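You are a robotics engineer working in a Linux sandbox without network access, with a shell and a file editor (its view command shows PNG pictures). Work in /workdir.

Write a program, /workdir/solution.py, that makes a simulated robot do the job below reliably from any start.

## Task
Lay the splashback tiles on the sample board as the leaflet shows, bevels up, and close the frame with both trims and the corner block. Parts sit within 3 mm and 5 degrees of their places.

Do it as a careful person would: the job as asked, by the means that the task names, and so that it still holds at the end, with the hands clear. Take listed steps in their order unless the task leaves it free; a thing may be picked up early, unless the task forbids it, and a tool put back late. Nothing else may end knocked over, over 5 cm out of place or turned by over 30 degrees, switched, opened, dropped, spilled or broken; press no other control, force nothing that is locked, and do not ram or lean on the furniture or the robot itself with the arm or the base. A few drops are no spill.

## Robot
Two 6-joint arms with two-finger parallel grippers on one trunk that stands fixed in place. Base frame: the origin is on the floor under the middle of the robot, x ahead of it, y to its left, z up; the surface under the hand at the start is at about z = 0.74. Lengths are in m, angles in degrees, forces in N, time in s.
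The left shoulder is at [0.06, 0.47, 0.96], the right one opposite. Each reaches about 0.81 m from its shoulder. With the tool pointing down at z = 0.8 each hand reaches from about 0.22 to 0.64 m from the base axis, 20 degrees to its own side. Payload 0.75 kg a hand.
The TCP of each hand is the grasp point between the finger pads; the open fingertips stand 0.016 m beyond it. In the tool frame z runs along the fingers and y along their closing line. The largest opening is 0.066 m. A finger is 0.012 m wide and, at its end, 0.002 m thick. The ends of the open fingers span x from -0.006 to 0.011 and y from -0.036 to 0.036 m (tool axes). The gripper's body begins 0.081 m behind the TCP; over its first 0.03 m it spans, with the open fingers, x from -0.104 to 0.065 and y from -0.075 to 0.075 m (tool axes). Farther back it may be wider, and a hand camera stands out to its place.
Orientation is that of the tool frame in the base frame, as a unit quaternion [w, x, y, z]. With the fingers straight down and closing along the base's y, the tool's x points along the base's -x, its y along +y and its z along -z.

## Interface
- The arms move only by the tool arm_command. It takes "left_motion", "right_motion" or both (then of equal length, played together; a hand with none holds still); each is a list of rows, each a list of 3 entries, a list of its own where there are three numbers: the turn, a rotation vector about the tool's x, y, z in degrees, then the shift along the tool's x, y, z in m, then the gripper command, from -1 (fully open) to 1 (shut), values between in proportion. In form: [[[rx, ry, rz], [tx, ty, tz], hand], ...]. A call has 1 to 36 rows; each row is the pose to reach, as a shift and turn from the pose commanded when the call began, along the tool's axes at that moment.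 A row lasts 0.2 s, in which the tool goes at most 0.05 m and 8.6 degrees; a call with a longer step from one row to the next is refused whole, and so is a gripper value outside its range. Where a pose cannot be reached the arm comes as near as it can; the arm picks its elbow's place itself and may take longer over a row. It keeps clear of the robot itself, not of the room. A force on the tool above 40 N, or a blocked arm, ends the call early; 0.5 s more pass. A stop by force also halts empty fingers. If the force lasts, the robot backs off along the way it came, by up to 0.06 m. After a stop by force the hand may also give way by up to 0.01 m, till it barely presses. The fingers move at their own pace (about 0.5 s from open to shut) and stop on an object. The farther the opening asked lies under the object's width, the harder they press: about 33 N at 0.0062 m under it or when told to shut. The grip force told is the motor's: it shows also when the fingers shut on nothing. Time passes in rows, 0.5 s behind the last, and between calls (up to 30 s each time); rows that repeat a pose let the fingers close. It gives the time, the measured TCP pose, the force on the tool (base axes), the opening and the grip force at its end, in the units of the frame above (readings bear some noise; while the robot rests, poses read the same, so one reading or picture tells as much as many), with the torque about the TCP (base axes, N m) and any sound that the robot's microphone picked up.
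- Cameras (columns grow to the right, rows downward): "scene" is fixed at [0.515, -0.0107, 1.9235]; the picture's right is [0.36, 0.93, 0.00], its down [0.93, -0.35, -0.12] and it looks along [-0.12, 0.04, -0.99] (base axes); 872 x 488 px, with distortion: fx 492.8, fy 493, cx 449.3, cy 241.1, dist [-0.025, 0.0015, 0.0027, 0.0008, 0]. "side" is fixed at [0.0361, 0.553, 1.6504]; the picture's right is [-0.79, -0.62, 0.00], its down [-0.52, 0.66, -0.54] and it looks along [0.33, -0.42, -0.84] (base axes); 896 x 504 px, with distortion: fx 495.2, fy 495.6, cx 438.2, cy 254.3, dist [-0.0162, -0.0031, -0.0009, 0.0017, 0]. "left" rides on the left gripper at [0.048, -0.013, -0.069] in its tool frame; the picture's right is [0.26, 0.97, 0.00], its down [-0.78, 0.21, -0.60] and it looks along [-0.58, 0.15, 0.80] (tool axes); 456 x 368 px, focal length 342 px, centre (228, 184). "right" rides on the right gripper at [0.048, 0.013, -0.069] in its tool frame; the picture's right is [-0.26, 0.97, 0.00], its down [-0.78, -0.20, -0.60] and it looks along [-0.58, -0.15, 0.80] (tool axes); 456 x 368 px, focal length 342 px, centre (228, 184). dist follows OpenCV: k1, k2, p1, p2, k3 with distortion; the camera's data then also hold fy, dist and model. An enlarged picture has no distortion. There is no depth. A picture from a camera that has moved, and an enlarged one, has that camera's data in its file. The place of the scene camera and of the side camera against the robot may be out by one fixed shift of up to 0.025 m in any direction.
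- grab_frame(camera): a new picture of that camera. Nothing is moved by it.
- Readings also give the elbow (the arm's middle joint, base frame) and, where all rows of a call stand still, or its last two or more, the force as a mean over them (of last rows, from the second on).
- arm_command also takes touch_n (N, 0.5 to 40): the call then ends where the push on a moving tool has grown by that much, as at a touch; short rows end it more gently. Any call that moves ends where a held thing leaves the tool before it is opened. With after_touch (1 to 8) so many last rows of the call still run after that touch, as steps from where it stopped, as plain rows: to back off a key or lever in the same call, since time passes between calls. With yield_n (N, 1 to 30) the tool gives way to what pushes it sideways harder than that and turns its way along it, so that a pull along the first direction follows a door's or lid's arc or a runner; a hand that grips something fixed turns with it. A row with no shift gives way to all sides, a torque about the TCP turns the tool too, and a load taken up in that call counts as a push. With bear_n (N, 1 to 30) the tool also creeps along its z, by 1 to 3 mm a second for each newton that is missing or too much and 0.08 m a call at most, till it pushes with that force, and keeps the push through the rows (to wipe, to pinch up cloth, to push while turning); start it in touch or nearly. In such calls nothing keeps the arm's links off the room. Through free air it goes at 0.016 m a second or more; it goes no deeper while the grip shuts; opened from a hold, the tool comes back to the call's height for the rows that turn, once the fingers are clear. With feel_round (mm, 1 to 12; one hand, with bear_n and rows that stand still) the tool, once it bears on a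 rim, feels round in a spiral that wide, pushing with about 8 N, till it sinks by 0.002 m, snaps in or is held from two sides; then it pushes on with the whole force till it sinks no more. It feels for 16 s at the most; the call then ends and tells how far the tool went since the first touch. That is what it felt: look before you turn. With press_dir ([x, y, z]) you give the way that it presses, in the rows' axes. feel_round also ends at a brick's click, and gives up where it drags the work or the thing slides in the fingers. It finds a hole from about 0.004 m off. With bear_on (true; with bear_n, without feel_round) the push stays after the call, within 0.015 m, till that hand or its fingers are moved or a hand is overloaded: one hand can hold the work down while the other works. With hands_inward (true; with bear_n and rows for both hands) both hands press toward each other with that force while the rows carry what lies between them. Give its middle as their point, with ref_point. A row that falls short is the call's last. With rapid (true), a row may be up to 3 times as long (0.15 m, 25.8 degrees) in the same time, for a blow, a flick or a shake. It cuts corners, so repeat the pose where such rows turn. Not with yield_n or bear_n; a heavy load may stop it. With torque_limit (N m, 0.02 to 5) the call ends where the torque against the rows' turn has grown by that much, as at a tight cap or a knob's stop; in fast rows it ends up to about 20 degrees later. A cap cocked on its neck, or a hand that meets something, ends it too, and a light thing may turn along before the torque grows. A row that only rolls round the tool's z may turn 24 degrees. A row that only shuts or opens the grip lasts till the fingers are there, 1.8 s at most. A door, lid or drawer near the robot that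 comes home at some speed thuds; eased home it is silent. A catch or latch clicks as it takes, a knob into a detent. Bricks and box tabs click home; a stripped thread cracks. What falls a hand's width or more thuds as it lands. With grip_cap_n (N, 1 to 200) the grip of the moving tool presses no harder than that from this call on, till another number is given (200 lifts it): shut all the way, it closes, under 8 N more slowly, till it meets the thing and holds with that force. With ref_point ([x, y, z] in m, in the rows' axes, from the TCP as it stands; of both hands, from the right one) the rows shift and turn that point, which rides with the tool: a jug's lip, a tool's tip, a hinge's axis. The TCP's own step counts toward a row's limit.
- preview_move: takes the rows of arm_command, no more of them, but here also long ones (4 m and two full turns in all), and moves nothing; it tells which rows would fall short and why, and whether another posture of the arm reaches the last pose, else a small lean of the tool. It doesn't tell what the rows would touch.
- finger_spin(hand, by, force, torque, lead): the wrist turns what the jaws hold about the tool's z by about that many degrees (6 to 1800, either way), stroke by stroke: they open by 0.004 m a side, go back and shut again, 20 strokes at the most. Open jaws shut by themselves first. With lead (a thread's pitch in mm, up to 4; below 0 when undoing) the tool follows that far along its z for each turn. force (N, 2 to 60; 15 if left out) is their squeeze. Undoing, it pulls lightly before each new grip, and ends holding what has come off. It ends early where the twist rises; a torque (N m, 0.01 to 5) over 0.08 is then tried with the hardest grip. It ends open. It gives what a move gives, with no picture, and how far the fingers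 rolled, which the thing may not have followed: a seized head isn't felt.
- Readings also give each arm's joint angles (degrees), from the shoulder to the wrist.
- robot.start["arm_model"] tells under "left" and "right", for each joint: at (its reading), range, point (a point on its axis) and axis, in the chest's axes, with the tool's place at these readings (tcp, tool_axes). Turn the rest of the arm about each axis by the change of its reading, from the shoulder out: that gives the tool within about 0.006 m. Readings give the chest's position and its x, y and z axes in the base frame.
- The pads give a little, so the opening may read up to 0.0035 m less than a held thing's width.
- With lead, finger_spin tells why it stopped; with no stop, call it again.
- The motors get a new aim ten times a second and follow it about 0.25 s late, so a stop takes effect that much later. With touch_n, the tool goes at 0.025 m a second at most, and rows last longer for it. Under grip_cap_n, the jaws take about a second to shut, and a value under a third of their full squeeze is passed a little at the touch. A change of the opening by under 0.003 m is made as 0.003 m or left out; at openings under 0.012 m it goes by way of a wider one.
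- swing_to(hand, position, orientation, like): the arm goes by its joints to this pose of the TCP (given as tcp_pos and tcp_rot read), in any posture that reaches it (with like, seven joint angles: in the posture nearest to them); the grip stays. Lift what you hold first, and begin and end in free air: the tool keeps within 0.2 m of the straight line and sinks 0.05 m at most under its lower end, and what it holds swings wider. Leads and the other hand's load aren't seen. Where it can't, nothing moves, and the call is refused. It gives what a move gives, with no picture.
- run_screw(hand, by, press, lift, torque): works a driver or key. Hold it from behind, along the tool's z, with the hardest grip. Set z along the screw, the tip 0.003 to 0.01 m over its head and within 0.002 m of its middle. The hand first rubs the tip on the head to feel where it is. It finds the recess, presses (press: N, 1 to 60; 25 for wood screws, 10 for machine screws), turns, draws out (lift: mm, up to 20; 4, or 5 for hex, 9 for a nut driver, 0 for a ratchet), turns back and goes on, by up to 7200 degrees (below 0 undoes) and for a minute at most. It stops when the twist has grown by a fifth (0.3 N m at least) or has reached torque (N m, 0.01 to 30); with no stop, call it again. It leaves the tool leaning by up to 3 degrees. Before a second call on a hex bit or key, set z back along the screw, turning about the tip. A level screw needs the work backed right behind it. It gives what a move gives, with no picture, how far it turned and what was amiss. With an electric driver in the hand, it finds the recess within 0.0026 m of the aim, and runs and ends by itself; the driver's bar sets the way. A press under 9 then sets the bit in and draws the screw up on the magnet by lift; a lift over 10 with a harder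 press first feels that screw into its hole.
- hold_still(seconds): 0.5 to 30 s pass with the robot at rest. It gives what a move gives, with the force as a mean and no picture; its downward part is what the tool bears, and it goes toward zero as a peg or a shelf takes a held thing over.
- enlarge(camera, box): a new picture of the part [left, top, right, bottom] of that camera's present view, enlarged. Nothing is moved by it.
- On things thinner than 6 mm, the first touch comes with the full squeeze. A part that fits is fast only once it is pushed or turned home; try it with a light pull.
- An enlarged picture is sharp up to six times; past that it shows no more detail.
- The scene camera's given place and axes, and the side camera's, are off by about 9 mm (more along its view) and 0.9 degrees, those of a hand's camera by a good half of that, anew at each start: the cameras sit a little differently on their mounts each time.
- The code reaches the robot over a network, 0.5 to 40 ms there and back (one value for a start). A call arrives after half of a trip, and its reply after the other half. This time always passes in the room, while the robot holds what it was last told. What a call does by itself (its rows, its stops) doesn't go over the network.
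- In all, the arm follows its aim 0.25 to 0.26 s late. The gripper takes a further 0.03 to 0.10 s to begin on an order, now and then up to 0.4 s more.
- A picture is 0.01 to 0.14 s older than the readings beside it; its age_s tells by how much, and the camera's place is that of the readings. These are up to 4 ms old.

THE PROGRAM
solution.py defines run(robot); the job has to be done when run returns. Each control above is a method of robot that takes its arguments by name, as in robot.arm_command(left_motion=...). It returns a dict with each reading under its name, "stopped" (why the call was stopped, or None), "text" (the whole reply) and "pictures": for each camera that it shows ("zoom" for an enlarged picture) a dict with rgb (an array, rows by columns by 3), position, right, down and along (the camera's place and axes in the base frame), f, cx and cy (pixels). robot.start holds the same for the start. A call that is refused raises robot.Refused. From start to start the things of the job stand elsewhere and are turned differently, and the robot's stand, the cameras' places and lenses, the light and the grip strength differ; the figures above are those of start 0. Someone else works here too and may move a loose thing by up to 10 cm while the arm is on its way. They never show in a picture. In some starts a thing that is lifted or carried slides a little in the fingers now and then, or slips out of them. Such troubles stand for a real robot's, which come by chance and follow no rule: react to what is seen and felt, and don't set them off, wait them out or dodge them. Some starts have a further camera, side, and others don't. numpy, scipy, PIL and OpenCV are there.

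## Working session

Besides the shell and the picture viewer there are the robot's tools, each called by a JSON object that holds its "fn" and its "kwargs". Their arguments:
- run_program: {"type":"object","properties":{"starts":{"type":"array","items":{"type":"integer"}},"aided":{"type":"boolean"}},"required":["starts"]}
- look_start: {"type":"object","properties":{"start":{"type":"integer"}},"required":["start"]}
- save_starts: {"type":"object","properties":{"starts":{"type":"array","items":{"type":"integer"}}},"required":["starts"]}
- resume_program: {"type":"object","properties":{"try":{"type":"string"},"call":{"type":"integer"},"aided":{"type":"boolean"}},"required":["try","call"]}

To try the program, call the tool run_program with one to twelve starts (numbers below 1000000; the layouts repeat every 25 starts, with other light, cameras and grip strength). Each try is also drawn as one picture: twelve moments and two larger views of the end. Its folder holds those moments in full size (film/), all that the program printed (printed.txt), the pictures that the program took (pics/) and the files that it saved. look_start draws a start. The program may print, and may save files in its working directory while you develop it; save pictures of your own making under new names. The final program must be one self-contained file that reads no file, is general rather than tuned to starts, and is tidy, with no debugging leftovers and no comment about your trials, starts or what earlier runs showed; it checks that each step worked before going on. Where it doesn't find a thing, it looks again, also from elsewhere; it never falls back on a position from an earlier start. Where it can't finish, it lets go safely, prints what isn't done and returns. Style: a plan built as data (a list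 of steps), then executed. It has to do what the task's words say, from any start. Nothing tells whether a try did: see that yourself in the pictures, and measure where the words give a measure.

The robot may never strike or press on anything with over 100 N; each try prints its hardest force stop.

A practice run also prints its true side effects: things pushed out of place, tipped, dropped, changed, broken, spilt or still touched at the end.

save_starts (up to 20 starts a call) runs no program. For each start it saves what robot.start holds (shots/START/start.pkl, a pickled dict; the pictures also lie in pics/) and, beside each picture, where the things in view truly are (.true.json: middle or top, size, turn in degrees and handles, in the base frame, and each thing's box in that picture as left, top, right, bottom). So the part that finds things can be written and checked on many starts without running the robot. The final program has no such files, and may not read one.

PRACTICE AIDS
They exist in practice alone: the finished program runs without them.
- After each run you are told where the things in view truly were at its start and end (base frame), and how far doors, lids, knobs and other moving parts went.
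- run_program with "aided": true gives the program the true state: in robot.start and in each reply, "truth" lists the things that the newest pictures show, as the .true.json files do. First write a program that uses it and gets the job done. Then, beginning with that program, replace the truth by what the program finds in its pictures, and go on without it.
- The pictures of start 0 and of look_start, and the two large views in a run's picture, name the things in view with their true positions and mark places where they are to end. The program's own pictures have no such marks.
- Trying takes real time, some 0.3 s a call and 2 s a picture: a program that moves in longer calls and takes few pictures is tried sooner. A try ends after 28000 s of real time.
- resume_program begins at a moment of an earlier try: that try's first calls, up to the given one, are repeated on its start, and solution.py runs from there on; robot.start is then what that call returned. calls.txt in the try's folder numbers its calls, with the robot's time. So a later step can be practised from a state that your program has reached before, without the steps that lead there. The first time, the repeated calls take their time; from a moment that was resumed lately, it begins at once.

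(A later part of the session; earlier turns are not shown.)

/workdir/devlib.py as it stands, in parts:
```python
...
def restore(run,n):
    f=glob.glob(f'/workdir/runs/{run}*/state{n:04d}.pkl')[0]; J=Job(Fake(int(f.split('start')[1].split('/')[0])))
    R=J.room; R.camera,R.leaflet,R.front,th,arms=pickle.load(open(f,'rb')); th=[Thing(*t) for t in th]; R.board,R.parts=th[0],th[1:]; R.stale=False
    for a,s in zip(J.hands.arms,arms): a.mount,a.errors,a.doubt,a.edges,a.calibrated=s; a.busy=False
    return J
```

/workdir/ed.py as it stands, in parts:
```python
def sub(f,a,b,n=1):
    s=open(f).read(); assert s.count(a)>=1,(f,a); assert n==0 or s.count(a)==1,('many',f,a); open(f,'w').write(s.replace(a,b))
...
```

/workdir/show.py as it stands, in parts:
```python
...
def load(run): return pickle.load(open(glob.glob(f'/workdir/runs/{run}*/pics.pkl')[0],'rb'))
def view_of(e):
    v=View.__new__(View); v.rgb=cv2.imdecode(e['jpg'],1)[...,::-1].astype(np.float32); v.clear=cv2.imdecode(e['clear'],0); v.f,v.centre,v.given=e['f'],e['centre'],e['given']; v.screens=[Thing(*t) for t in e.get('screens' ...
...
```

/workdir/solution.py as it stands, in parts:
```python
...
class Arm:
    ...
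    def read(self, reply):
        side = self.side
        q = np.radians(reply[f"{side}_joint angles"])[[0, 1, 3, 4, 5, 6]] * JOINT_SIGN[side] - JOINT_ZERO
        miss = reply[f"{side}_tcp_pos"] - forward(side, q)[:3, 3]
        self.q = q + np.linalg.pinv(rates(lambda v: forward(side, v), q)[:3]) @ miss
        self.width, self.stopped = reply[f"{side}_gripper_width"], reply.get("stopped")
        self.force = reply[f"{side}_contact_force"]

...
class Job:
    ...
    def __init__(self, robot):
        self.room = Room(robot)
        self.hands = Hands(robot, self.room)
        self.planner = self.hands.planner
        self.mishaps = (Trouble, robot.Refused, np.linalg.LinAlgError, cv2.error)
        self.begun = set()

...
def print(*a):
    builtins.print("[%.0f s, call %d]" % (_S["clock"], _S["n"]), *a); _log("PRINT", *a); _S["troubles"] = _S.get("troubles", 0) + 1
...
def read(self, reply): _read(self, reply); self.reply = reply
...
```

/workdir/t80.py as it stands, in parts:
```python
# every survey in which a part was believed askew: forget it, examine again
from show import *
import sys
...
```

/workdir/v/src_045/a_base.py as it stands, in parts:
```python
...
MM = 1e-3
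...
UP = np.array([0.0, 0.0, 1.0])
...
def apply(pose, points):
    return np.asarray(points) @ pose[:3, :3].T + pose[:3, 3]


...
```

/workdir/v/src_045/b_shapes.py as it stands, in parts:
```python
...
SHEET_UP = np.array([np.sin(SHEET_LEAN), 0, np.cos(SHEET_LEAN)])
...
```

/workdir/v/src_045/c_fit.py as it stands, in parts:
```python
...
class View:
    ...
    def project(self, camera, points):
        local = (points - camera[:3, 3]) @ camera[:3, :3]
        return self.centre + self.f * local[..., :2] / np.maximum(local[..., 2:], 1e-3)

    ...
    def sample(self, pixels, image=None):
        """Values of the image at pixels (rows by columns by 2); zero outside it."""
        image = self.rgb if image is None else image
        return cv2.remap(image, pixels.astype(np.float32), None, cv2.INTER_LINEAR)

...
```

{"fn": "run_program", "kwargs": {"starts": [205,206,207,208,209,210,211,212,213,214]}}

```text
start 205: the program ran to its end; ended at 1362 s after 933 calls; force stops 0; side effects: none; picture: runs/045_start205/film.png
truly, at the start (base frame, m): black tile middle [0.302, 0.31, 0.745], turned -3.0 degrees; black tile middle [0.38, 0.182, 0.745], turned -87.0 degrees; black tile middle [0.391, -0.38, 0.745], turned 80.0 degrees; grey half tile middle [0.378, -0.275, 0.745], turned 143.0 degrees; grey tile middle [0.285, 0.185, 0.745], turned 117.0 degrees; grey tile middle [0.452, 0.378, 0.745], turned -91.0 degrees; grey half tile middle [0.639, -0.275, 0.745], turned 169.0 degrees; black tile middle [0.576, 0.26, 0.745], turned -170.0 degrees; green tile middle [0.278, -0.575, 0.745], turned 69.0 degrees; black tile middle [0.602, 0.406, 0.745], turned 95.0 degrees; grey half tile middle [0.381, -0.497, 0.745], turned -154.0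 degrees; grey tile middle [0.315, 0.456, 0.745], turned 162.0 degrees; grey tile middle [0.461, 0.23, 0.745], turned -98.0 degrees; grey half tile middle [0.516, -0.492, 0.745], turned 24.0 degrees; short oak trim middle [0.56, -0.372, 0.747], turned 178.0 degrees; long oak trim middle [0.272, -0.102, 0.747], turned -95.0 degrees
truly, at the end (base frame, m): black tile middle [0.442, 0.05, 0.757], turned -90.0 degrees; black tile middle [0.54, -0.148, 0.757], turned -90.0 degrees; black tile middle [0.54, -0.05, 0.757], turned 90.0 degrees; grey half tile middle [0.392, 0.074, 0.757], turned -90.0 degrees; grey tile middle [0.392, 0.0, 0.757], turned 91.0 degrees; grey tile middle [0.491, -0.099, 0.757], turned -90.0 degrees; grey half tile middle [0.491, 0.074, 0.757], turned -180.0 degrees; black tile middle [0.54, 0.05, 0.757], turned 90.0 degrees; green tile middle [0.442, -0.049, 0.757], turned 90.0 degrees; black tile middle [0.442, -0.149, 0.757], turned 90.0 degrees; grey half tile middle [0.392, -0.174, 0.757], turned -180.0 degrees; grey tile middle [0.392, -0.1, 0.757], turned -90.0 degrees; grey tile middle [0.491, 0.0, 0.757], turned -90.0 degrees; grey half tile middle [0.491, -0.174, 0.757], turned 0.0 degrees; short oak trim middle [0.465, -0.207, 0.759], turned -180.0 degrees; long oak trim middle [0.358, -0.05, 0.759], turned -90.0 degrees
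[83 s, call 47] Trouble: the black tile is not where it should be.
[1362 s, call 933] All tiles are laid and the frame is closed.
cpu 145 s

start 206: the program ran to its end; ended at 1653 s after 1067 calls; force stops 0; side effects: none; picture: runs/045_start206/film.png
truly, at the start (base frame, m): black tile middle [0.397, 0.467, 0.745], turned -79.0 degrees; black tile middle [0.498, 0.273, 0.745], turned -92.0 degrees; black tile middle [0.395, -0.232, 0.745], turned -81.0 degrees; grey half tile middle [0.475, -0.248, 0.745], turned -92.0 degrees; grey tile middle [0.405, 0.283, 0.745], turned 178.0 degrees; grey tile middle [0.575, 0.4, 0.745], turned -88.0 degrees; grey half tile middle [0.486, -0.419, 0.745], turned 99.0 degrees; black tile middle [0.728, 0.325, 0.745], turned -119.0 degrees; green tile middle [0.577, -0.351, 0.745], turned 66.0 degrees; black tile middle [0.77, 0.456, 0.745], turned 106.0 degrees; grey half tile middle [0.584, -0.542, 0.745], turned 167.0 degrees; grey tile middle [0.501, 0.531, 0.745], turned 41.0 degrees; grey tile middle [0.613, 0.234, 0.745], turned 84.0 degrees; grey half tile middle [0.547, -0.224, 0.745], turned -12.0 degrees; short oak trim middle [0.773, -0.335, 0.747], turned 154.0 degrees; long oak trim middle [0.374, 0.059, 0.747], turned -103.0 degrees
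truly, at the end (base frame, m): black tile middle [0.64, -0.098, 0.757], turned -90.0 degrees; black tile middle [0.64, 0.099, 0.757], turned -90.0 degrees; black tile middle [0.64, 0.001, 0.757], turned 90.0 degrees; grey half tile middle [0.49, 0.124, 0.757], turned 0.0 degrees; grey tile middle [0.492, -0.049, 0.757], turned -91.0 degrees; grey tile middle [0.591, 0.049, 0.757], turned -90.0 degrees; grey half tile middle [0.493, -0.124, 0.757], turned 90.0 degrees; black tile middle [0.542, 0.099, 0.757], turned 90.0 degrees; green tile middle [0.542, 0.0, 0.757], turned 90.0 degrees; black tile middle [0.542, -0.099, 0.757], turned 90.0 degrees; grey half tile middle [0.591, 0.124, 0.757], turned -180.0 degrees; grey tile middle [0.493, 0.05, 0.757], turned -90.0 degrees; grey tile middle [0.591, -0.05, 0.757], turned 90.0 degrees; grey half tile middle [0.591, -0.124, 0.757], turned -90.0 degrees; short oak trim middle [0.565, -0.157, 0.759], turned -180.0 degrees; long oak trim middle [0.457, 0.0, 0.759], turned -90.0 degrees
[1653 s, call 1067] All tiles are laid and the frame is closed.
cpu 119 s

start 207: the program ran to its end; ended at 1960 s after 1247 calls; force stops 0; side effects: none; picture: runs/045_start207/film.png
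truly, at the start (base frame, m): black tile middle [0.408, 0.447, 0.745], turned -76.0 degrees; black tile middle [0.772, 0.378, 0.745], turned 162.0 degrees; black tile middle [0.496, -0.404, 0.745], turned -148.0 degrees; grey half tile middle [0.447, -0.212, 0.745], turned -71.0 degrees; grey tile middle [0.41, 0.306, 0.745], turned -95.0 degrees; grey tile middle [0.558, 0.434, 0.745], turned -85.0 degrees; grey half tile middle [0.729, -0.365, 0.745], turned -97.0 degrees; black tile middle [0.656, 0.335, 0.745], turned -88.0 degrees; green tile middle [0.383, -0.37, 0.745], turned 98.0 degrees; black tile middle [0.666, 0.481, 0.745], turned 104.0 degrees; grey half tile middle [0.402, -0.114, 0.745], turned -178.0 degrees; grey tile middle [0.49, 0.45, 0.745], turned -90.0 degrees; grey tile middle [0.56, 0.296, 0.745], turned -63.0 degrees; grey half tile middle [0.404, 0.005, 0.745], turned -176.0 degrees; short oak trim middle [0.608, -0.235, 0.747], turned 161.0 degrees; long oak trim middle [0.345, 0.052, 0.747], turned 91.0 degrees
truly, at the end (base frame, m): black tile middle [0.64, 0.148, 0.757], turned 90.0 degrees; black tile middle [0.64, 0.049, 0.757], turned 90.0 degrees; black tile middle [0.64, -0.049, 0.757], turned 90.0 degrees; grey half tile middle [0.491, -0.073, 0.757], turned 179.0 degrees; grey tile middle [0.492, 0.0, 0.757], turned -91.0 degrees; grey tile middle [0.591, 0.1, 0.757], turned -90.0 degrees; grey half tile middle [0.59, -0.073, 0.757], turned -90.0 degrees; black tile middle [0.541, -0.048, 0.757], turned -90.0 degrees; green tile middle [0.542, 0.051, 0.757], turned -90.0 degrees; black tile middle [0.542, 0.15, 0.757], turned 90.0 degrees; grey half tile middle [0.491, 0.174, 0.757], turned -89.0 degrees; grey tile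 middle [0.591, 0.002, 0.757], turned -90.0 degrees; grey tile middle [0.492, 0.1, 0.757], turned -89.0 degrees; grey half tile middle [0.591, 0.174, 0.757], turned 180.0 degrees; short oak trim middle [0.565, -0.107, 0.759], turned -180.0 degrees; long oak trim middle [0.457, 0.05, 0.759], turned 90.0 degrees
[1960 s, call 1247] All tiles are laid and the frame is closed.
cpu 179 s

start 208: the program ran to its end; ended at 1416 s after 911 calls; force stops 0; side effects: none; picture: runs/045_start208/film.png
truly, at the start (base frame, m): black tile middle [0.34, 0.469, 0.745], turned -83.0 degrees; black tile middle [0.44, 0.218, 0.745], turned 70.0 degrees; black tile middle [0.352, -0.283, 0.745], turned -179.0 degrees; grey half tile middle [0.53, -0.297, 0.745], turned -120.0 degrees; grey tile middle [0.345, 0.244, 0.745], turned -75.0 degrees; grey tile middle [0.714, 0.325, 0.745], turned 64.0 degrees; grey half tile middle [0.699, -0.469, 0.745], turned -79.0 degrees; black tile middle [0.607, 0.212, 0.745], turned 104.0 degrees; green tile middle [0.338, -0.415, 0.745], turned -54.0 degrees; black tile middle [0.587, 0.345, 0.745], turned 60.0 degrees; grey half tile middle [0.47, -0.408, 0.745], turned 23.0 degrees; grey tile middle [0.466, 0.401, 0.745], turned 42.0 degrees; grey tile middle [0.525, 0.215, 0.745], turned -88.0 degrees; grey half tile middle [0.67, -0.293, 0.745], turned -114.0 degrees; short oak trim middle [0.658, -0.384, 0.747], turned -17.0 degrees; long oak trim middle [0.351, -0.026, 0.747], turned -94.0 degrees
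truly, at the end (base frame, m): black tile middle [0.492, -0.148, 0.757], turned 91.0 degrees; black tile middle [0.59, -0.148, 0.757], turned 90.0 degrees; black tile middle [0.59, -0.049, 0.757], turned 90.0 degrees; grey half tile middle [0.541, -0.173, 0.757], turned -90.0 degrees; grey tile middle [0.442, 0.0, 0.757], turned -90.0 degrees; grey tile middle [0.442, -0.099, 0.757], turned -89.0 degrees; grey half tile middle [0.442, -0.173, 0.757], turned -89.0 degrees; black tile middle [0.59, 0.05, 0.757], turned 90.0 degrees; green tile middle [0.491, -0.049, 0.757], turned -90.0 degrees; black tile middle [0.492, 0.05, 0.757], turned -90.0 degrees; grey half tile middle [0.442, 0.074, 0.757], turned 179.0 degrees; grey tile middle [0.541, -0.099, 0.757], turned 90.0 degrees; grey tile middle [0.541, 0.0, 0.757], turned -90.0 degrees; grey half tile middle [0.541, 0.074, 0.757], turned 0.0 degrees; short oak trim middle [0.515, -0.207, 0.759], turned 0.0 degrees; long oak trim middle [0.407, -0.05, 0.759], turned -90.0 degrees
[245 s, call 145] Trouble: the left arm was stopped: stopped in row 6 (left hand): the held thing left the tool; the commanded pose is now the measured one.
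[623 s, call 385] Trouble: the right arm was stopped: stopped in row 11 (right hand): the held thing left the tool; the commanded pose is now the measured one.
[1000 s, call 631] Trouble: the right arm was stopped: stopped in row 7 (right hand): the held thing left the tool; the commanded pose is now the measured one.
[1416 s, call 911] All tiles are laid and the frame is closed.
cpu 153 s

start 209: the program ran to its end; ended at 1658 s after 1053 calls; force stops 0; side effects: none; picture: runs/045_start209/film.png
truly, at the start (base frame, m): black tile middle [0.411, 0.408, 0.745], turned -98.0 degrees; black tile middle [0.503, 0.258, 0.745], turned -87.0 degrees; black tile middle [0.438, -0.249, 0.745], turned -93.0 degrees; grey half tile middle [0.397, -0.368, 0.745], turned 140.0 degrees; grey tile middle [0.424, 0.253, 0.745], turned -88.0 degrees; grey tile middle [0.597, 0.413, 0.745], turned 120.0 degrees; grey half tile middle [0.701, -0.302, 0.745], turned -165.0 degrees; black tile middle [0.672, 0.223, 0.745], turned -30.0 degrees; green tile middle [0.481, -0.425, 0.745], turned -95.0 degrees; black tile middle [0.715, 0.342, 0.745], turned -2.0 degrees; grey half tile middle [0.603, -0.319, 0.745], turned -170.0 degrees; grey tile middle [0.496, 0.432, 0.745], turned -98.0 degrees; grey tile middle [0.576, 0.289, 0.745], turned -90.0 degrees; grey half tile middle [0.515, -0.3, 0.745], turned -151.0 degrees; short oak trim middle [0.767, -0.383, 0.747], turned 173.0 degrees; long oak trim middle [0.39, -0.033, 0.747], turned -99.0 degrees
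truly, at the end (base frame, m): black tile middle [0.542, 0.1, 0.757], turned -90.0 degrees; black tile middle [0.64, -0.098, 0.757], turned -90.0 degrees; black tile middle [0.64, 0.001, 0.757], turned 90.0 degrees; grey half tile middle [0.492, -0.123, 0.757], turned 89.0 degrees; grey tile middle [0.492, -0.049, 0.757], turned -91.0 degrees; grey tile middle [0.492, 0.051, 0.757], turned 90.0 degrees; grey half tile middle [0.591, -0.123, 0.757], turned -91.0 degrees; black tile middle [0.64, 0.099, 0.757], turned -90.0 degrees; green tile middle [0.542, 0.001, 0.757], turned 90.0 degrees; black tile middle [0.541, -0.097, 0.757], turned -90.0 degrees; grey half tile middle [0.591, 0.124, 0.757], turned -90.0 degrees; grey tile middle [0.591, -0.048, 0.757], turned -90.0 degrees; grey tile middle [0.591, 0.05, 0.757], turned -90.0 degrees; grey half tile middle [0.492, 0.124, 0.757], turned 90.0 degrees; short oak trim middle [0.565, -0.157, 0.759], turned 180.0 degrees; long oak trim middle [0.457, 0.0, 0.759], turned -90.0 degrees
[1089 s, call 672] Trouble: the half tile cannot be set down as it is held.
[1658 s, call 1053] All tiles are laid and the frame is closed.
cpu 129 s

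start 210: the program ran to its end; ended at 1562 s after 956 calls; force stops 0; side effects: none; picture: runs/045_start210/film.png
truly, at the start (base frame, m): black tile middle [0.417, 0.518, 0.745], turned 44.0 degrees; black tile middle [0.5, 0.271, 0.745], turned -91.0 degrees; black tile middle [0.391, -0.285, 0.745], turned 161.0 degrees; grey half tile middle [0.5, -0.235, 0.745], turned -138.0 degrees; grey tile middle [0.401, 0.285, 0.745], turned 27.0 degrees; grey tile middle [0.579, 0.406, 0.745], turned -117.0 degrees; grey half tile middle [0.645, -0.45, 0.745], turned -145.0 degrees; black tile middle [0.749, 0.321, 0.745], turned -111.0 degrees; green tile middle [0.628, -0.203, 0.745], turned -2.0 degrees; black tile middle [0.77, 0.456, 0.745], turned 167.0 degrees; grey half tile middle [0.522, -0.39, 0.745], turned 52.0 degrees; grey tile middle [0.49, 0.4, 0.745], turned -90.0 degrees; grey tile middle [0.597, 0.236, 0.745], turned -98.0 degrees; grey half tile middle [0.581, -0.281, 0.745], turned 143.0 degrees; short oak trim middle [0.73, -0.312, 0.747], turned 154.0 degrees; long oak trim middle [0.394, 0.071, 0.747], turned -80.0 degrees
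truly, at the end (base frame, m): black tile middle [0.64, 0.0, 0.757], turned 90.0 degrees; black tile middle [0.64, 0.099, 0.757], turned -90.0 degrees; black tile middle [0.64, -0.099, 0.757], turned 90.0 degrees; grey half tile middle [0.591, 0.124, 0.757], turned -180.0 degrees; grey tile middle [0.492, -0.049, 0.757], turned 91.0 degrees; grey tile middle [0.591, -0.048, 0.757], turned 90.0 degrees; grey half tile middle [0.591, -0.123, 0.757], turned -90.0 degrees; black tile middle [0.542, -0.099, 0.757], turned 90.0 degrees; green tile middle [0.542, 0.0, 0.757], turned 90.0 degrees; black tile middle [0.542, 0.1, 0.757], turned 90.0 degrees; grey half tile middle [0.493, -0.123, 0.757], turned 1.0 degrees; grey tile middle [0.493, 0.05, 0.757], turned -90.0 degrees; grey tile middle [0.591, 0.051, 0.757], turned -90.0 degrees; grey half tile middle [0.491, 0.124, 0.757], turned -180.0 degrees; short oak trim middle [0.565, -0.157, 0.759], turned -180.0 degrees; long oak trim middle [0.457, 0.0, 0.759], turned -90.0 degrees
[1562 s, call 956] All tiles are laid and the frame is closed.
cpu 116 s

start 211: the program ran to its end; ended at 1318 s after 831 calls; force stops 0; side effects: none; picture: runs/045_start211/film.png
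truly, at the start (base frame, m): black tile middle [0.324, 0.346, 0.745], turned -92.0 degrees; black tile middle [0.446, 0.218, 0.745], turned -93.0 degrees; black tile middle [0.356, -0.276, 0.745], turned -106.0 degrees; grey half tile middle [0.486, -0.345, 0.745], turned -80.0 degrees; grey tile middle [0.336, 0.209, 0.745], turned -123.0 degrees; grey tile middle [0.529, 0.432, 0.745], turned -110.0 degrees; grey half tile middle [0.74, -0.348, 0.745], turned -158.0 degrees; black tile middle [0.689, 0.293, 0.745], turned -177.0 degrees; green tile middle [0.388, -0.409, 0.745], turned 60.0 degrees; black tile middle [0.644, 0.459, 0.745], turned -136.0 degrees; grey half tile middle [0.625, -0.291, 0.745], turned 46.0 degrees; grey tile middle [0.446, 0.37, 0.745], turned -90.0 degrees; grey tile middle [0.595, 0.186, 0.745], turned -95.0 degrees; grey half tile middle [0.63, -0.371, 0.745], turned 87.0 degrees; short oak trim middle [0.541, -0.551, 0.747], turned -31.0 degrees; long oak trim middle [0.356, -0.038, 0.747], turned -85.0 degrees
truly, at the end (base frame, m): black tile middle [0.492, 0.049, 0.757], turned 90.0 degrees; black tile middle [0.59, -0.149, 0.757], turned -90.0 degrees; black tile middle [0.59, -0.05, 0.757], turned 90.0 degrees; grey half tile middle [0.541, -0.173, 0.757], turned -90.0 degrees; grey tile middle [0.541, -0.099, 0.757], turned -90.0 degrees; grey tile middle [0.443, 0.0, 0.757], turned 90.0 degrees; grey half tile middle [0.442, -0.174, 0.757], turned 180.0 degrees; black tile middle [0.492, -0.148, 0.757], turned 90.0 degrees; green tile middle [0.492, -0.05, 0.757], turned 90.0 degrees; black tile middle [0.59, 0.05, 0.757], turned 90.0 degrees; grey half tile middle [0.441, 0.074, 0.757], turned 90.0 degrees;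 grey tile middle [0.442, -0.1, 0.757], turned -91.0 degrees; grey tile middle [0.541, 0.0, 0.757], turned -90.0 degrees; grey half tile middle [0.541, 0.074, 0.757], turned 90.0 degrees; short oak trim middle [0.515, -0.207, 0.759], turned 0.0 degrees; long oak trim middle [0.407, -0.05, 0.759], turned -90.0 degrees
[588 s, call 361] Trouble: the left arm was stopped: stopped in row 5 (left hand): the held thing left the tool; the commanded pose is now the measured one.
[1317 s, call 831] All tiles are laid and the frame is closed.
cpu 151 s

start 212: the program ran to its end; ended at 1536 s after 953 calls; force stops 0; side effects: none; picture: runs/045_start212/film.png
truly, at the start (base frame, m): black tile middle [0.238, 0.506, 0.745], turned -61.0 degrees; black tile middle [0.353, 0.312, 0.745], turned -96.0 degrees; black tile middle [0.248, -0.191, 0.745], turned -131.0 degrees; grey half tile middle [0.346, -0.26, 0.745], turned 167.0 degrees; grey tile middle [0.238, 0.356, 0.745], turned 159.0 degrees; grey tile middle [0.445, 0.446, 0.745], turned 65.0 degrees; grey half tile middle [0.439, -0.338, 0.745], turned -124.0 degrees; black tile middle [0.535, 0.34, 0.745], turned -174.0 degrees; green tile middle [0.234, -0.335, 0.745], turned 95.0 degrees; black tile middle [0.695, 0.365, 0.745], turned 102.0 degrees; grey half tile middle [0.5, -0.461, 0.745], turned -10.0 degrees; grey tile middle [0.355, 0.469, 0.745], turned -85.0 degrees; grey tile middle [0.436, 0.281, 0.745], turned -89.0 degrees; grey half tile middle [0.43, -0.204, 0.745], turned 156.0 degrees; short oak trim middle [0.614, -0.299, 0.747], turned 69.0 degrees; long oak trim middle [0.225, 0.146, 0.747], turned -98.0 degrees
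truly, at the end (base frame, m): black tile middle [0.391, 0.15, 0.757], turned 90.0 degrees; black tile middle [0.49, 0.05, 0.757], turned 90.0 degrees; black tile middle [0.49, -0.049, 0.757], turned 90.0 degrees; grey half tile middle [0.342, -0.074, 0.757], turned 90.0 degrees; grey tile middle [0.342, 0.0, 0.757], turned 90.0 degrees; grey tile middle [0.441, 0.001, 0.757], turned -90.0 degrees; grey half tile middle [0.341, 0.174, 0.757], turned -89.0 degrees; black tile middle [0.49, 0.149, 0.757], turned 90.0 degrees; green tile middle [0.391, 0.05, 0.757], turned -90.0 degrees; black tile middle [0.391, -0.049, 0.757], turned 90.0 degrees; grey half tile middle [0.441, 0.174, 0.757], turned 0.0 degrees; grey tile middle [0.342, 0.1, 0.757], turned -89.0 degrees; grey tile middle [0.441, 0.101, 0.757], turned -90.0 degrees; grey half tile middle [0.441, -0.074, 0.757], turned 179.0 degrees; short oak trim middle [0.415, -0.107, 0.759], turned 0.0 degrees; long oak trim middle [0.308, 0.05, 0.759], turned -90.0 degrees
[91 s, call 50] Trouble: the black tile cannot be set down as it is held.
[530 s, call 324] Trouble: the right arm was stopped: stopped in row 13 (right hand): the held thing left the tool; the commanded pose is now the measured one.
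[591 s, call 376] Trouble: the black tile cannot be set down as it is held.
[1017 s, call 632] Trouble: the left arm was stopped: stopped in row 6 (left hand): the held thing left the tool; the commanded pose is now the measured one.
[1108 s, call 691] Trouble: the left arm was stopped: stopped in row 14 (left hand): the held thing left the tool; the commanded pose is now the measured one.
[1536 s, call 953] All tiles are laid and the frame is closed.
cpu 174 s

start 213: the program ran to its end; ended at 1202 s after 767 calls; force stops 0; side effects: none; picture: runs/045_start213/film.png
truly, at the start (base frame, m): black tile middle [0.294, 0.477, 0.745], turned 172.0 degrees; black tile middle [0.427, 0.361, 0.745], turned 39.0 degrees; black tile middle [0.311, -0.163, 0.745], turned -159.0 degrees; grey half tile middle [0.383, -0.4, 0.745], turned -90.0 degrees; grey tile middle [0.299, 0.34, 0.745], turned -88.0 degrees; grey tile middle [0.458, 0.508, 0.745], turned -90.0 degrees; grey half tile middle [0.516, -0.143, 0.745], turned -80.0 degrees; black tile middle [0.544, 0.394, 0.745], turned -113.0 degrees; green tile middle [0.347, -0.277, 0.745], turned -102.0 degrees; black tile middle [0.657, 0.425, 0.745], turned 128.0 degrees; grey half tile middle [0.416, -0.139, 0.745], turned -9.0 degrees; grey tile middle [0.391, 0.519, 0.745], turned -90.0 degrees; grey tile middle [0.552, 0.577, 0.745], turned -68.0 degrees; grey half tile middle [0.636, -0.175, 0.745], turned -86.0 degrees; short oak trim middle [0.617, -0.333, 0.747], turned -32.0 degrees; long oak trim middle [0.299, 0.044, 0.747], turned 106.0 degrees
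truly, at the end (base frame, m): black tile middle [0.442, 0.002, 0.757], turned -90.0 degrees; black tile middle [0.441, 0.2, 0.757], turned -90.0 degrees; black tile middle [0.54, 0.001, 0.757], turned 90.0 degrees; grey half tile middle [0.391, 0.224, 0.757], turned -89.0 degrees; grey tile middle [0.392, 0.051, 0.757], turned -90.0 degrees; grey tile middle [0.491, 0.051, 0.757], turned -90.0 degrees; grey half tile middle [0.491, -0.023, 0.757], turned 0.0 degrees; black tile middle [0.54, 0.2, 0.757], turned -90.0 degrees; green tile middle [0.441, 0.101, 0.757], turned 91.0 degrees; black tile middle [0.54, 0.101, 0.757], turned 90.0 degrees; grey half tile middle [0.491, 0.225, 0.757], turned 180.0 degrees; grey tile middle [0.391, 0.15, 0.757], turned 90.0 degrees; grey tile middle [0.491, 0.149, 0.757], turned -90.0 degrees; grey half tile middle [0.392, -0.023, 0.757], turned -91.0 degrees; short oak trim middle [0.465, -0.057, 0.759], turned 0.0 degrees; long oak trim middle [0.357, 0.1, 0.759], turned 90.0 degrees
[1201 s, call 767] All tiles are laid and the frame is closed.
cpu 112 s

start 214: the program ran to its end; ended at 1462 s after 939 calls; force stops 0; side effects: none; picture: runs/045_start214/film.png
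truly, at the start (base frame, m): black tile middle [0.328, 0.58, 0.745], turned 147.0 degrees; black tile middle [0.381, 0.302, 0.745], turned -93.0 degrees; black tile middle [0.477, -0.479, 0.745], turned 35.0 degrees; grey half tile middle [0.618, -0.152, 0.745], turned 28.0 degrees; grey tile middle [0.286, 0.346, 0.745], turned -105.0 degrees; grey tile middle [0.538, 0.472, 0.745], turned 111.0 degrees; grey half tile middle [0.356, -0.308, 0.745], turned -165.0 degrees; black tile middle [0.552, 0.324, 0.745], turned -96.0 degrees; green tile middle [0.337, -0.446, 0.745], turned 0.0 degrees; black tile middle [0.468, 0.327, 0.745], turned 71.0 degrees; grey half tile middle [0.337, -0.17, 0.745], turned 117.0 degrees; grey tile middle [0.379, 0.422, 0.745], turned -92.0 degrees; grey tile middle [0.676, 0.32, 0.745], turned -74.0 degrees; grey half tile middle [0.636, -0.301, 0.745], turned -108.0 degrees; short oak trim middle [0.493, -0.241, 0.747], turned 90.0 degrees; long oak trim middle [0.273, 0.054, 0.747], turned -93.0 degrees
truly, at the end (base frame, m): black tile middle [0.442, -0.048, 0.757], turned -90.0 degrees; black tile middle [0.442, 0.15, 0.757], turned -90.0 degrees; black tile middle [0.54, -0.048, 0.757], turned -90.0 degrees; grey half tile middle [0.392, -0.074, 0.757], turned 0.0 degrees; grey tile middle [0.392, 0.1, 0.757], turned -89.0 degrees; grey tile middle [0.491, 0.1, 0.757], turned 90.0 degrees; grey half tile middle [0.392, 0.174, 0.757], turned -89.0 degrees; black tile middle [0.54, 0.149, 0.757], turned -90.0 degrees; green tile middle [0.442, 0.051, 0.757], turned -90.0 degrees; black tile middle [0.54, 0.051, 0.757], turned 90.0 degrees; grey half tile middle [0.491, 0.174, 0.757], turned 90.0 degrees; grey tile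 middle [0.491, 0.001, 0.757], turned 90.0 degrees; grey tile middle [0.393, 0.0, 0.757], turned -90.0 degrees; grey half tile middle [0.491, -0.073, 0.757], turned -90.0 degrees; short oak trim middle [0.465, -0.107, 0.759], turned 0.0 degrees; long oak trim middle [0.357, 0.05, 0.759], turned -90.0 degrees
[80 s, call 46] Trouble: the black tile has gone from under the hand.
[104 s, call 67] Trouble: the left arm was stopped: stopped in row 11 (left hand): the held thing left the tool; the commanded pose is now the measured one.
[164 s, call 105] Trouble: the black tile does not lie well in the fingers.
[714 s, call 458] Trouble: the black tile cannot be set down as it is held.
[1142 s, call 736] Trouble: the left arm was stopped: stopped in row 7 (left hand): the held thing left the tool; the commanded pose is now the measured one.
[1462 s, call 939] All tiles are laid and the frame is closed.
cpu 207 s
```

```bash
cd /workdir && cat t51.py | head -20; for s in 205 206 207 208 209 210 211 212 213 214; do python3 t51.py 045_start$s 2>&1 | tail -1 | cut -c1-200; done
```

```text
import glob,re,sys,numpy as np
rows=[]
for f in sorted(glob.glob('runs/0[2-9]*/trace.txt')):
    if f<'runs/'+sys.argv[1]: continue
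    t=open(f).read()
    if 'All tiles are laid' not in t: continue
    l=[x for x in t.split('\n') if 'survey:' in x][-1]
    d={int(k):(float(x),float(y),float(a)) for k,x,y,a in re.findall(r' (\d+):(-?[\d.]+),(-?[\d.]+)/(-?[\d.]+)',l)}
    if len(d)<17: continue
    a=np.array([d[k] for k in range(17)]); rows.append(a); h=np.hypot(a[:,0],a[:,1])
    print(f[5:-10],'max %.1f at %d'%(h.max(),h.argmax()),a[h.argmax()],'turn %.1f at %d'%(abs(a[:,2]).max(),abs(a[:,2]).argmax()))
r=np.array(rows); np.set_printoptions(precision=1,suppress=True,linewidth=200)
for n,v in (('mean x',r[...,0].mean(0)),('max x',r[...,0].max(0)),('min x',r[...,0].min(0)),('mean y',r[...,1].mean(0)),('max y',r[...,1].max(0)),('min y',r[...,1].min(0))): print(n,v)
min y [-0.9 -0.9 -0.7  0.6 -0.1  0.  -0.5  0.2  0.1 -0.7  0.5  0.5 -0.4 -0.6 -0.4 -0.9 -0.4]
min y [-0.9 -0.9 -0.7  0.6  0.   0.  -0.5  0.2  0.1 -0.7  0.5  0.5 -0.4 -0.6 -0.3 -0.9 -0.4]
min y [-0.9 -0.9 -0.7  0.6  0.   0.  -0.5  0.4  0.1 -0.7  0.5  0.8 -0.4 -0.6 -0.3 -0.9 -0.4]
min y [ 0.4 -0.  -0.7  0.6  0.   0.  -0.5  0.4  0.1 -0.7  0.5  0.8 -0.4 -0.6 -0.3 -0.9 -0.4]
min y [ 0.4 -0.  -0.7  0.6  0.   0.  -0.5  0.4  0.1 -0.7  0.5  0.8 -0.4 -0.6 -0.3 -0.9 -0.4]
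min y [ 0.4 -0.  -0.7  0.6  0.   0.  -0.5  0.4  0.1 -0.7  0.5  0.8 -0.4 -0.6 -0.3 -0.9 -0.4]
min y [ 0.4 -0.  -0.7  0.6  0.   0.  -0.5  0.4  0.5 -0.7  0.5  0.8 -0.4 -0.6 -0.3 -0.9 -0.4]
min y [ 0.4  0.5 -0.1  0.6  0.   0.  -0.5  0.5  0.5  0.1  0.5  0.9 -0.4 -0.6 -0.3 -0.9 -0.4]
min y [ 0.8  0.8 -0.1  0.6  0.   0.7 -0.5  0.8  0.9  0.3  0.5  0.9 -0.4 -0.1 -0.3 -0.1 -0.4]
min y [ 1.1  0.8  0.4  0.6  1.2  1.6  0.9  0.8  0.9  0.3  0.5  0.9 -0.4 -0.1 -0.1 -0.1  0.6]
```

View /workdir/runs/045_start214/film.png

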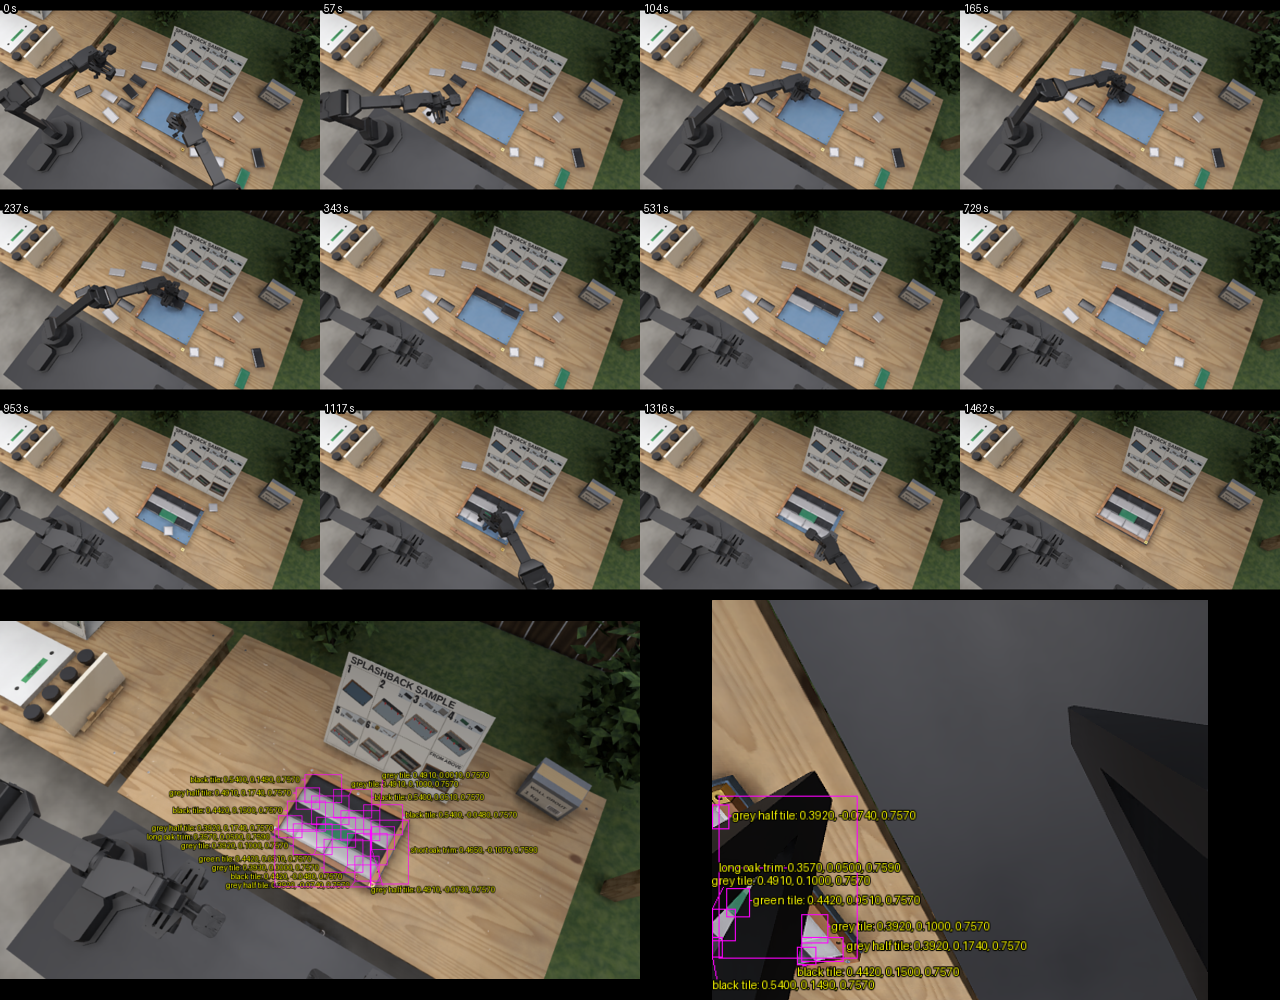

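```bash
cd /workdir; python3 t51.py 045; cat > t82.py <<'EOF'
from show import *
ims=[]
for run in sys.argv[1:]:
    L=load(run); n=min(e['n'] for e in L if e['tag']=='survey'); R=restore(run,n).room
    views=[view_of(e) for e in L if e['tag']=='survey' and e['n']==n]
    u,v=np.meshgrid(np.linspace(0.21,-0.21,630),np.linspace(0.302,0,453))
    P=apply(R.leaflet,v[...,None]*SHEET_UP+u[...,None]*np.array([0,1,0])+4*MM*UP); im=np.zeros(P.shape,np.float32)
    for w in views:
        px=w.project(R.camera,P); ok=w.sample(px,np.ones(w.clear.shape,np.float32))>0.999; im[ok]=w.sample(px)[ok]
    ims.append(im[...,::-1])
cv2.imwrite('v/a.jpg',np.vstack([np.hstack(ims[:2]),np.hstack(ims[2:])]))
EOF
sed -i 's/^from show import \*/from show import *\nimport sys/' t82.py; python3 t82.py 045_start205 045_start208 045_start212 045_start213
```

```text
045_start205 max 1.9 at 10 [1.8 0.7 0.2] turn 0.6 at 13
045_start206 max 2.2 at 11 [2.1 0.5 0.3] turn 0.6 at 12
045_start207 max 1.7 at 5 [ 1.2  1.2 -0.1] turn 1.0 at 11
045_start208 max 2.0 at 7 [1.8 0.8 0.2] turn 1.2 at 13
045_start209 max 2.2 at 4 [1.5 1.6 0. ] turn 0.8 at 6
045_start210 max 2.3 at 11 [2.1 0.9 0.3] turn 0.7 at 13
045_start211 max 2.2 at 11 [2.1 0.8 0.2] turn 0.8 at 12
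045_start212 max 1.7 at 4 [1.2 1.2 0.1] turn 0.8 at 10
045_start213 max 2.3 at 9 [1.7 1.5 0.3] turn 1.4 at 13
045_start214 max 2.3 at 5 [1.6 1.6 0. ] turn 0.9 at 10
mean x [ 1.1  1.   0.9  1.4  1.4  1.4  1.2  1.5  1.6  1.3  0.7  1.4  1.4  1.3 -0.2 -0.1 -0.3]
max x [1.2 1.2 1.2 1.5 1.5 1.6 1.5 1.8 2.  1.8 2.  2.1 1.9 2.1 0.3 0.2 0.3]
min x [ 0.7  0.6  0.5  1.2  1.2  1.1  0.2  0.9  0.9  0.7 -0.1  0.7  0.7  0.3 -0.6 -0.5 -1.6]
mean y [ 0.5  0.4  0.1  0.9  1.   1.   0.3  0.6  0.7  0.2  0.8  0.9  0.1 -0.  -0.1 -0.4  0. ]
max y [1.1 1.  0.8 1.1 1.6 1.6 1.  0.8 1.1 1.5 1.  1.2 1.  0.6 0.2 0.  0.6]
min y [-0.9 -0.9 -0.7  0.6 -0.1  0.  -0.5  0.2  0.1 -0.7  0.5  0.5 -0.4 -0.6 -0.4 -0.9 -0.4][ WARN:0@1.183] global loadsave.cpp:1063 imwrite_ Unsupported depth image for selected encoder is fallbacked to CV_8U.
```

View /workdir/v/a.jpg

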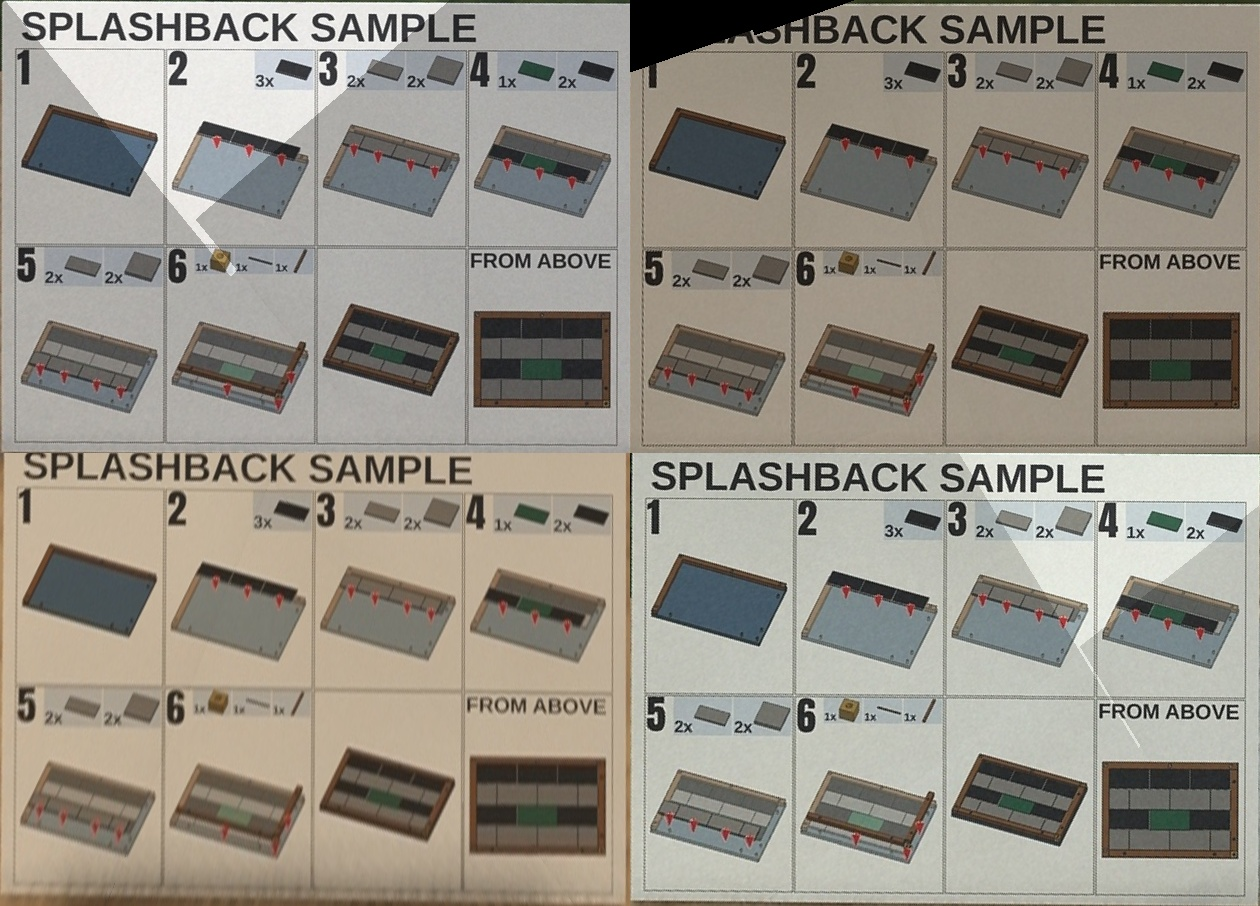

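```bash
cd /workdir && cat > /tmp/e.py <<'EOF'
from ed import *
sub(J,'self.mishaps = (Trouble, robot.Refused, np.linalg.LinAlgError, cv2.error)','self.mishaps = (Trouble, robot.Refused, ValueError, cv2.error)')
EOF
python3 /tmp/e.py; python3 -c "import numpy as np; print(issubclass(np.linalg.LinAlgError, ValueError))"; cat src/e_fingers.py src/f_kin.py; cat src/*.py > solution.py; python3 -m py_compile solution.py; awk 'length>120' solution.py; grep -n -i -E "open\(|pickle|debug|trial|truth|DBG|TODO" solution.py; python3 -m pyflakes solution.py 2>&1 | head; wc -l solution.py
```

```text
True


# ---------------------------------------------------------------- the fingers in their camera

TIP = np.array([3.3, 0, 15.7]) * MM
# Outline of a finger as its camera sees it, as (x, y beyond its pad, z) in the tool frame.
FINGER_OUTLINE = np.array([(16.3, 19.7, -25), (8.2, 1.7, 15.7), (8.2, 0, 15.7),
                           (-1.7, 0, 15.7), (-16.3, 4.1, -25)]) * MM
FINGER_BLADE = np.vstack([FINGER_OUTLINE, np.array([(15, 3, -25), (-16, 19, -25), (-24, 7, -48), (20, 30, -48)]) * MM])
FINGER_ROOT = np.array([(14, 1.4, -35), (-10, -2.7, -35), (-24, -2, -40), (14, 20, -35), (-24, 20, -40)]) * MM


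def finger(points, sign, width):
    return (points + (0, width / 2, 0)) * (1, sign, 1)


def outline_stations(width):
    """Points along both fingers' outlines, their directions, and the side that faces outward."""
    points, along, signs = [], [], []
    for sign in (-1, 1):
        corners = finger(FINGER_OUTLINE, sign, width)
        for k, count in ((0, 14), (2, 10), (3, 14)):
            shares = np.linspace(0.12, 0.88, count)[:, None]
            points.append(corners[k] + shares * (corners[k + 1] - corners[k]))
            along.append(np.tile(unit(corners[k + 1] - corners[k]), (count, 1)))
            signs.append(np.full(count, sign))
    return np.concatenate(points), np.concatenate(along), np.concatenate(signs)


def outline_profile(view, mount, width, steps):
    """Brightness across the fingers' outlines, from inside to outside."""
    points, along, signs = outline_stations(width)
    pixels = view.project(mount, points)
    tangent = unit(view.project(mount, points + along * MM) - pixels)
    normal = np.c_[-tangent[:, 1], tangent[:, 0]] * signs[:, None]
    track = pixels[:, None] + normal[:, None] * steps[None, :, None]
    brightness = sum(view.sample(track + t * tangent[:, None]) for t in (-1, 0, 1)).mean(-1) / 3
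    return points, pixels, normal, brightness, view.shows(track).all(1)


def fit_mount(shots, nominal):
    """The camera's pose in the tool frame, from (view, opening) pairs, and the share that fits."""
    def contrast(mount):
        profiles = [outline_profile(view, mount, width, np.array([-5.0, 5.0])) for view, width in shots]
        return sum(np.clip(np.log((b[shown, 1] + 10) / (b[shown, 0] + 10)), -1, 1).sum()
                   for _, _, _, b, shown in profiles)

    offsets = itertools.product(np.arange(-12, 13, 2) * MM, np.arange(-12, 13, 2) * MM, (-8 * MM, 0, 8 * MM))
    mount = max((shifted(nominal, nominal[:3, :3] @ offset) for offset in offsets), key=contrast)
    information = np.diag(spread(5, 5, 0.5, 0.5) ** -2.0)
    for reach in (12, 8, 4, 3, 3):
        steps = np.arange(-reach - 1, reach + 1.1, 0.25)
        matrix, pull, fits = information.copy(), -information @ difference(mount, nominal), []
        for view, width in shots:
            points, pixels, normal, brightness, shown = outline_profile(view, mount, width, steps)
            rise = cv2.GaussianBlur(brightness[:, 8:] - brightness[:, :-8], (7, 1), 1.5)
            dark = brightness[:, :1] + 15
            found = steps[4:-4][np.argmax(rise / (brightness[:, :-8] + 60), 1)]
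            clear = shown & (rise.max(1) > 0.4 * dark[:, 0])
            jacobian = np.array([((view.project(nudged(mount, step), points) - pixels) * normal).sum(1) / 1e-5
                                 for step in np.eye(6) * 1e-5]).T
            weight = clear / (1 + (found / (reach / 2)) ** 2) ** 2
            matrix += jacobian.T @ (jacobian * weight[:, None])
            pull += jacobian.T @ (weight * found)
            fits.append(clear & (np.abs(found) < 1.2))
        mount = nudged(mount, np.linalg.solve(matrix, pull))
    return mount, np.mean(fits)


def hide_fingers(view, mount, width):
    margins = np.array(list(itertools.product((-1, 1), repeat=3))) * 0.7 * MM
    for sign, points in itertools.product((-1, 1), (FINGER_BLADE, FINGER_ROOT)):
        view.hide(mount, (finger(points, sign, width)[:, None] + margins).reshape(-1, 3))


# ---------------------------------------------------------------- arm kinematics

UPPER_ARM, FOREARM, WRIST_TO_TCP = 0.30585, 0.3, 0.19973
TOOL_IN_WRIST = np.array([[0, 0, 1.0], [0, 1, 0], [-1, 0, 0]])
SHOULDERS = {"left": np.array([0.06, 0.47, 0.96]), "right": np.array([0.06, -0.47, 0.96])}


def chain(side, q):
    """Elbow, wrist and tool pose. Joints: azimuth, shoulder, elbow, roll, pitch, roll; zero is straight ahead."""
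    rotation = rot_z(q[0]) @ rot_y(q[1])
    elbow = SHOULDERS[side] + rotation[:, 0] * UPPER_ARM
    rotation = rotation @ rot_y(q[2])
    wrist = elbow + rotation[:, 0] * FOREARM
    rotation = rotation @ rot_x(q[3]) @ rot_y(q[4]) @ rot_x(q[5])
    return elbow, wrist, frame(rotation @ TOOL_IN_WRIST, wrist + rotation[:, 0] * WRIST_TO_TCP)


def forward(side, q):
    return chain(side, q)[2]


def joints_for(side, pose):
    """Elbow-up joint angles; beyond reach the elbow comes out as zero."""
    wrist = pose[:3, 3] - WRIST_TO_TCP * pose[:3, 2] - SHOULDERS[side]
    bend = np.arccos(np.clip((wrist @ wrist - UPPER_ARM ** 2 - FOREARM ** 2) / (2 * UPPER_ARM * FOREARM), -1, 1))
    lift = -np.arctan2(wrist[2], np.hypot(*wrist[:2])) \
        - np.arctan2(FOREARM * np.sin(bend), UPPER_ARM + FOREARM * np.cos(bend))
    azimuth = np.arctan2(wrist[1], wrist[0])
    m = (rot_z(azimuth) @ rot_y(lift + bend)).T @ pose[:3, :3] @ TOOL_IN_WRIST.T
    return np.array([azimuth, lift, bend, np.arctan2(m[1, 0], -m[2, 0]),
                     np.arccos(np.clip(m[0, 0], -1, 1)), np.arctan2(m[0, 1], m[0, 2])])


def camera_mount(side):
    """About where the hand's camera sits in the tool frame."""
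    s = 1 if side == "right" else -1
    axes = np.array([(-0.2568 * s, 0.9665, 0), (-0.7751, -0.2061 * s, -0.5973), (-0.5773, -0.1533 * s, 0.802)])
    return frame(Rotation.from_matrix(axes.T).as_matrix(), (47.8 * MM, 12.7 * MM * s, -69.65 * MM))


def friction_band(q):
    """Reading minus command of each joint: the middle of its range of rest, and half its width."""
    upper, fore = np.cos(q[1]), np.cos(q[1] + q[2])
    hand = fore * np.cos(q[4]) - np.sin(q[1] + q[2]) * np.sin(q[4]) * np.cos(q[3])
    elbow = 4.1 * fore + 0.9 * hand
    shoulder = 6.95 * upper + elbow
    return (np.array([0, 0.137 * shoulder, 0.1 * elbow, 0, 0.4 * hand, 0]) * DEG,
            np.array([0.13, 0.1 * shoulder, 0.35, 0.14, 0.25, 0.2]) * DEG)
python3.13: No module named pyflakes
2239 solution.py
```

```bash
cd /workdir && python3 - <<'EOF'
import ast,re,collections
s=open('solution.py').read(); t=ast.parse(s)
words=collections.Counter(re.findall(r'[A-Za-z_]\w*',s))
names=set()
for n in ast.walk(t):
    if isinstance(n,(ast.FunctionDef,ast.ClassDef)): names.add(n.name)
    if isinstance(n,ast.Name) and isinstance(n.ctx,ast.Store): names.add(n.id)
    if isinstance(n,ast.Attribute) and isinstance(n.ctx,ast.Store): names.add(n.attr)
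    if isinstance(n,ast.alias): names.add(n.asname or n.name)
print([n for n in names if words[n]<2])
for f in ast.walk(t):
    if isinstance(f,ast.FunctionDef):
        st={n.id for n in ast.walk(f) if isinstance(n,ast.Name) and isinstance(n.ctx,ast.Store)}|{a.arg for a in f.args.args}
        ld={n.id for n in ast.walk(f) if isinstance(n,ast.Name) and isinstance(n.ctx,ast.Load)}
        u=st-ld-{'_','self'}
        if u: print(f.name,u)
EOF
rm -rf v/src_046; cp -r src v/src_046; md5sum solution.py
```

```text
['__str__']
prepare {'step'}
340b84d3c2e4aed041a0d71056f5ef59  solution.py
```

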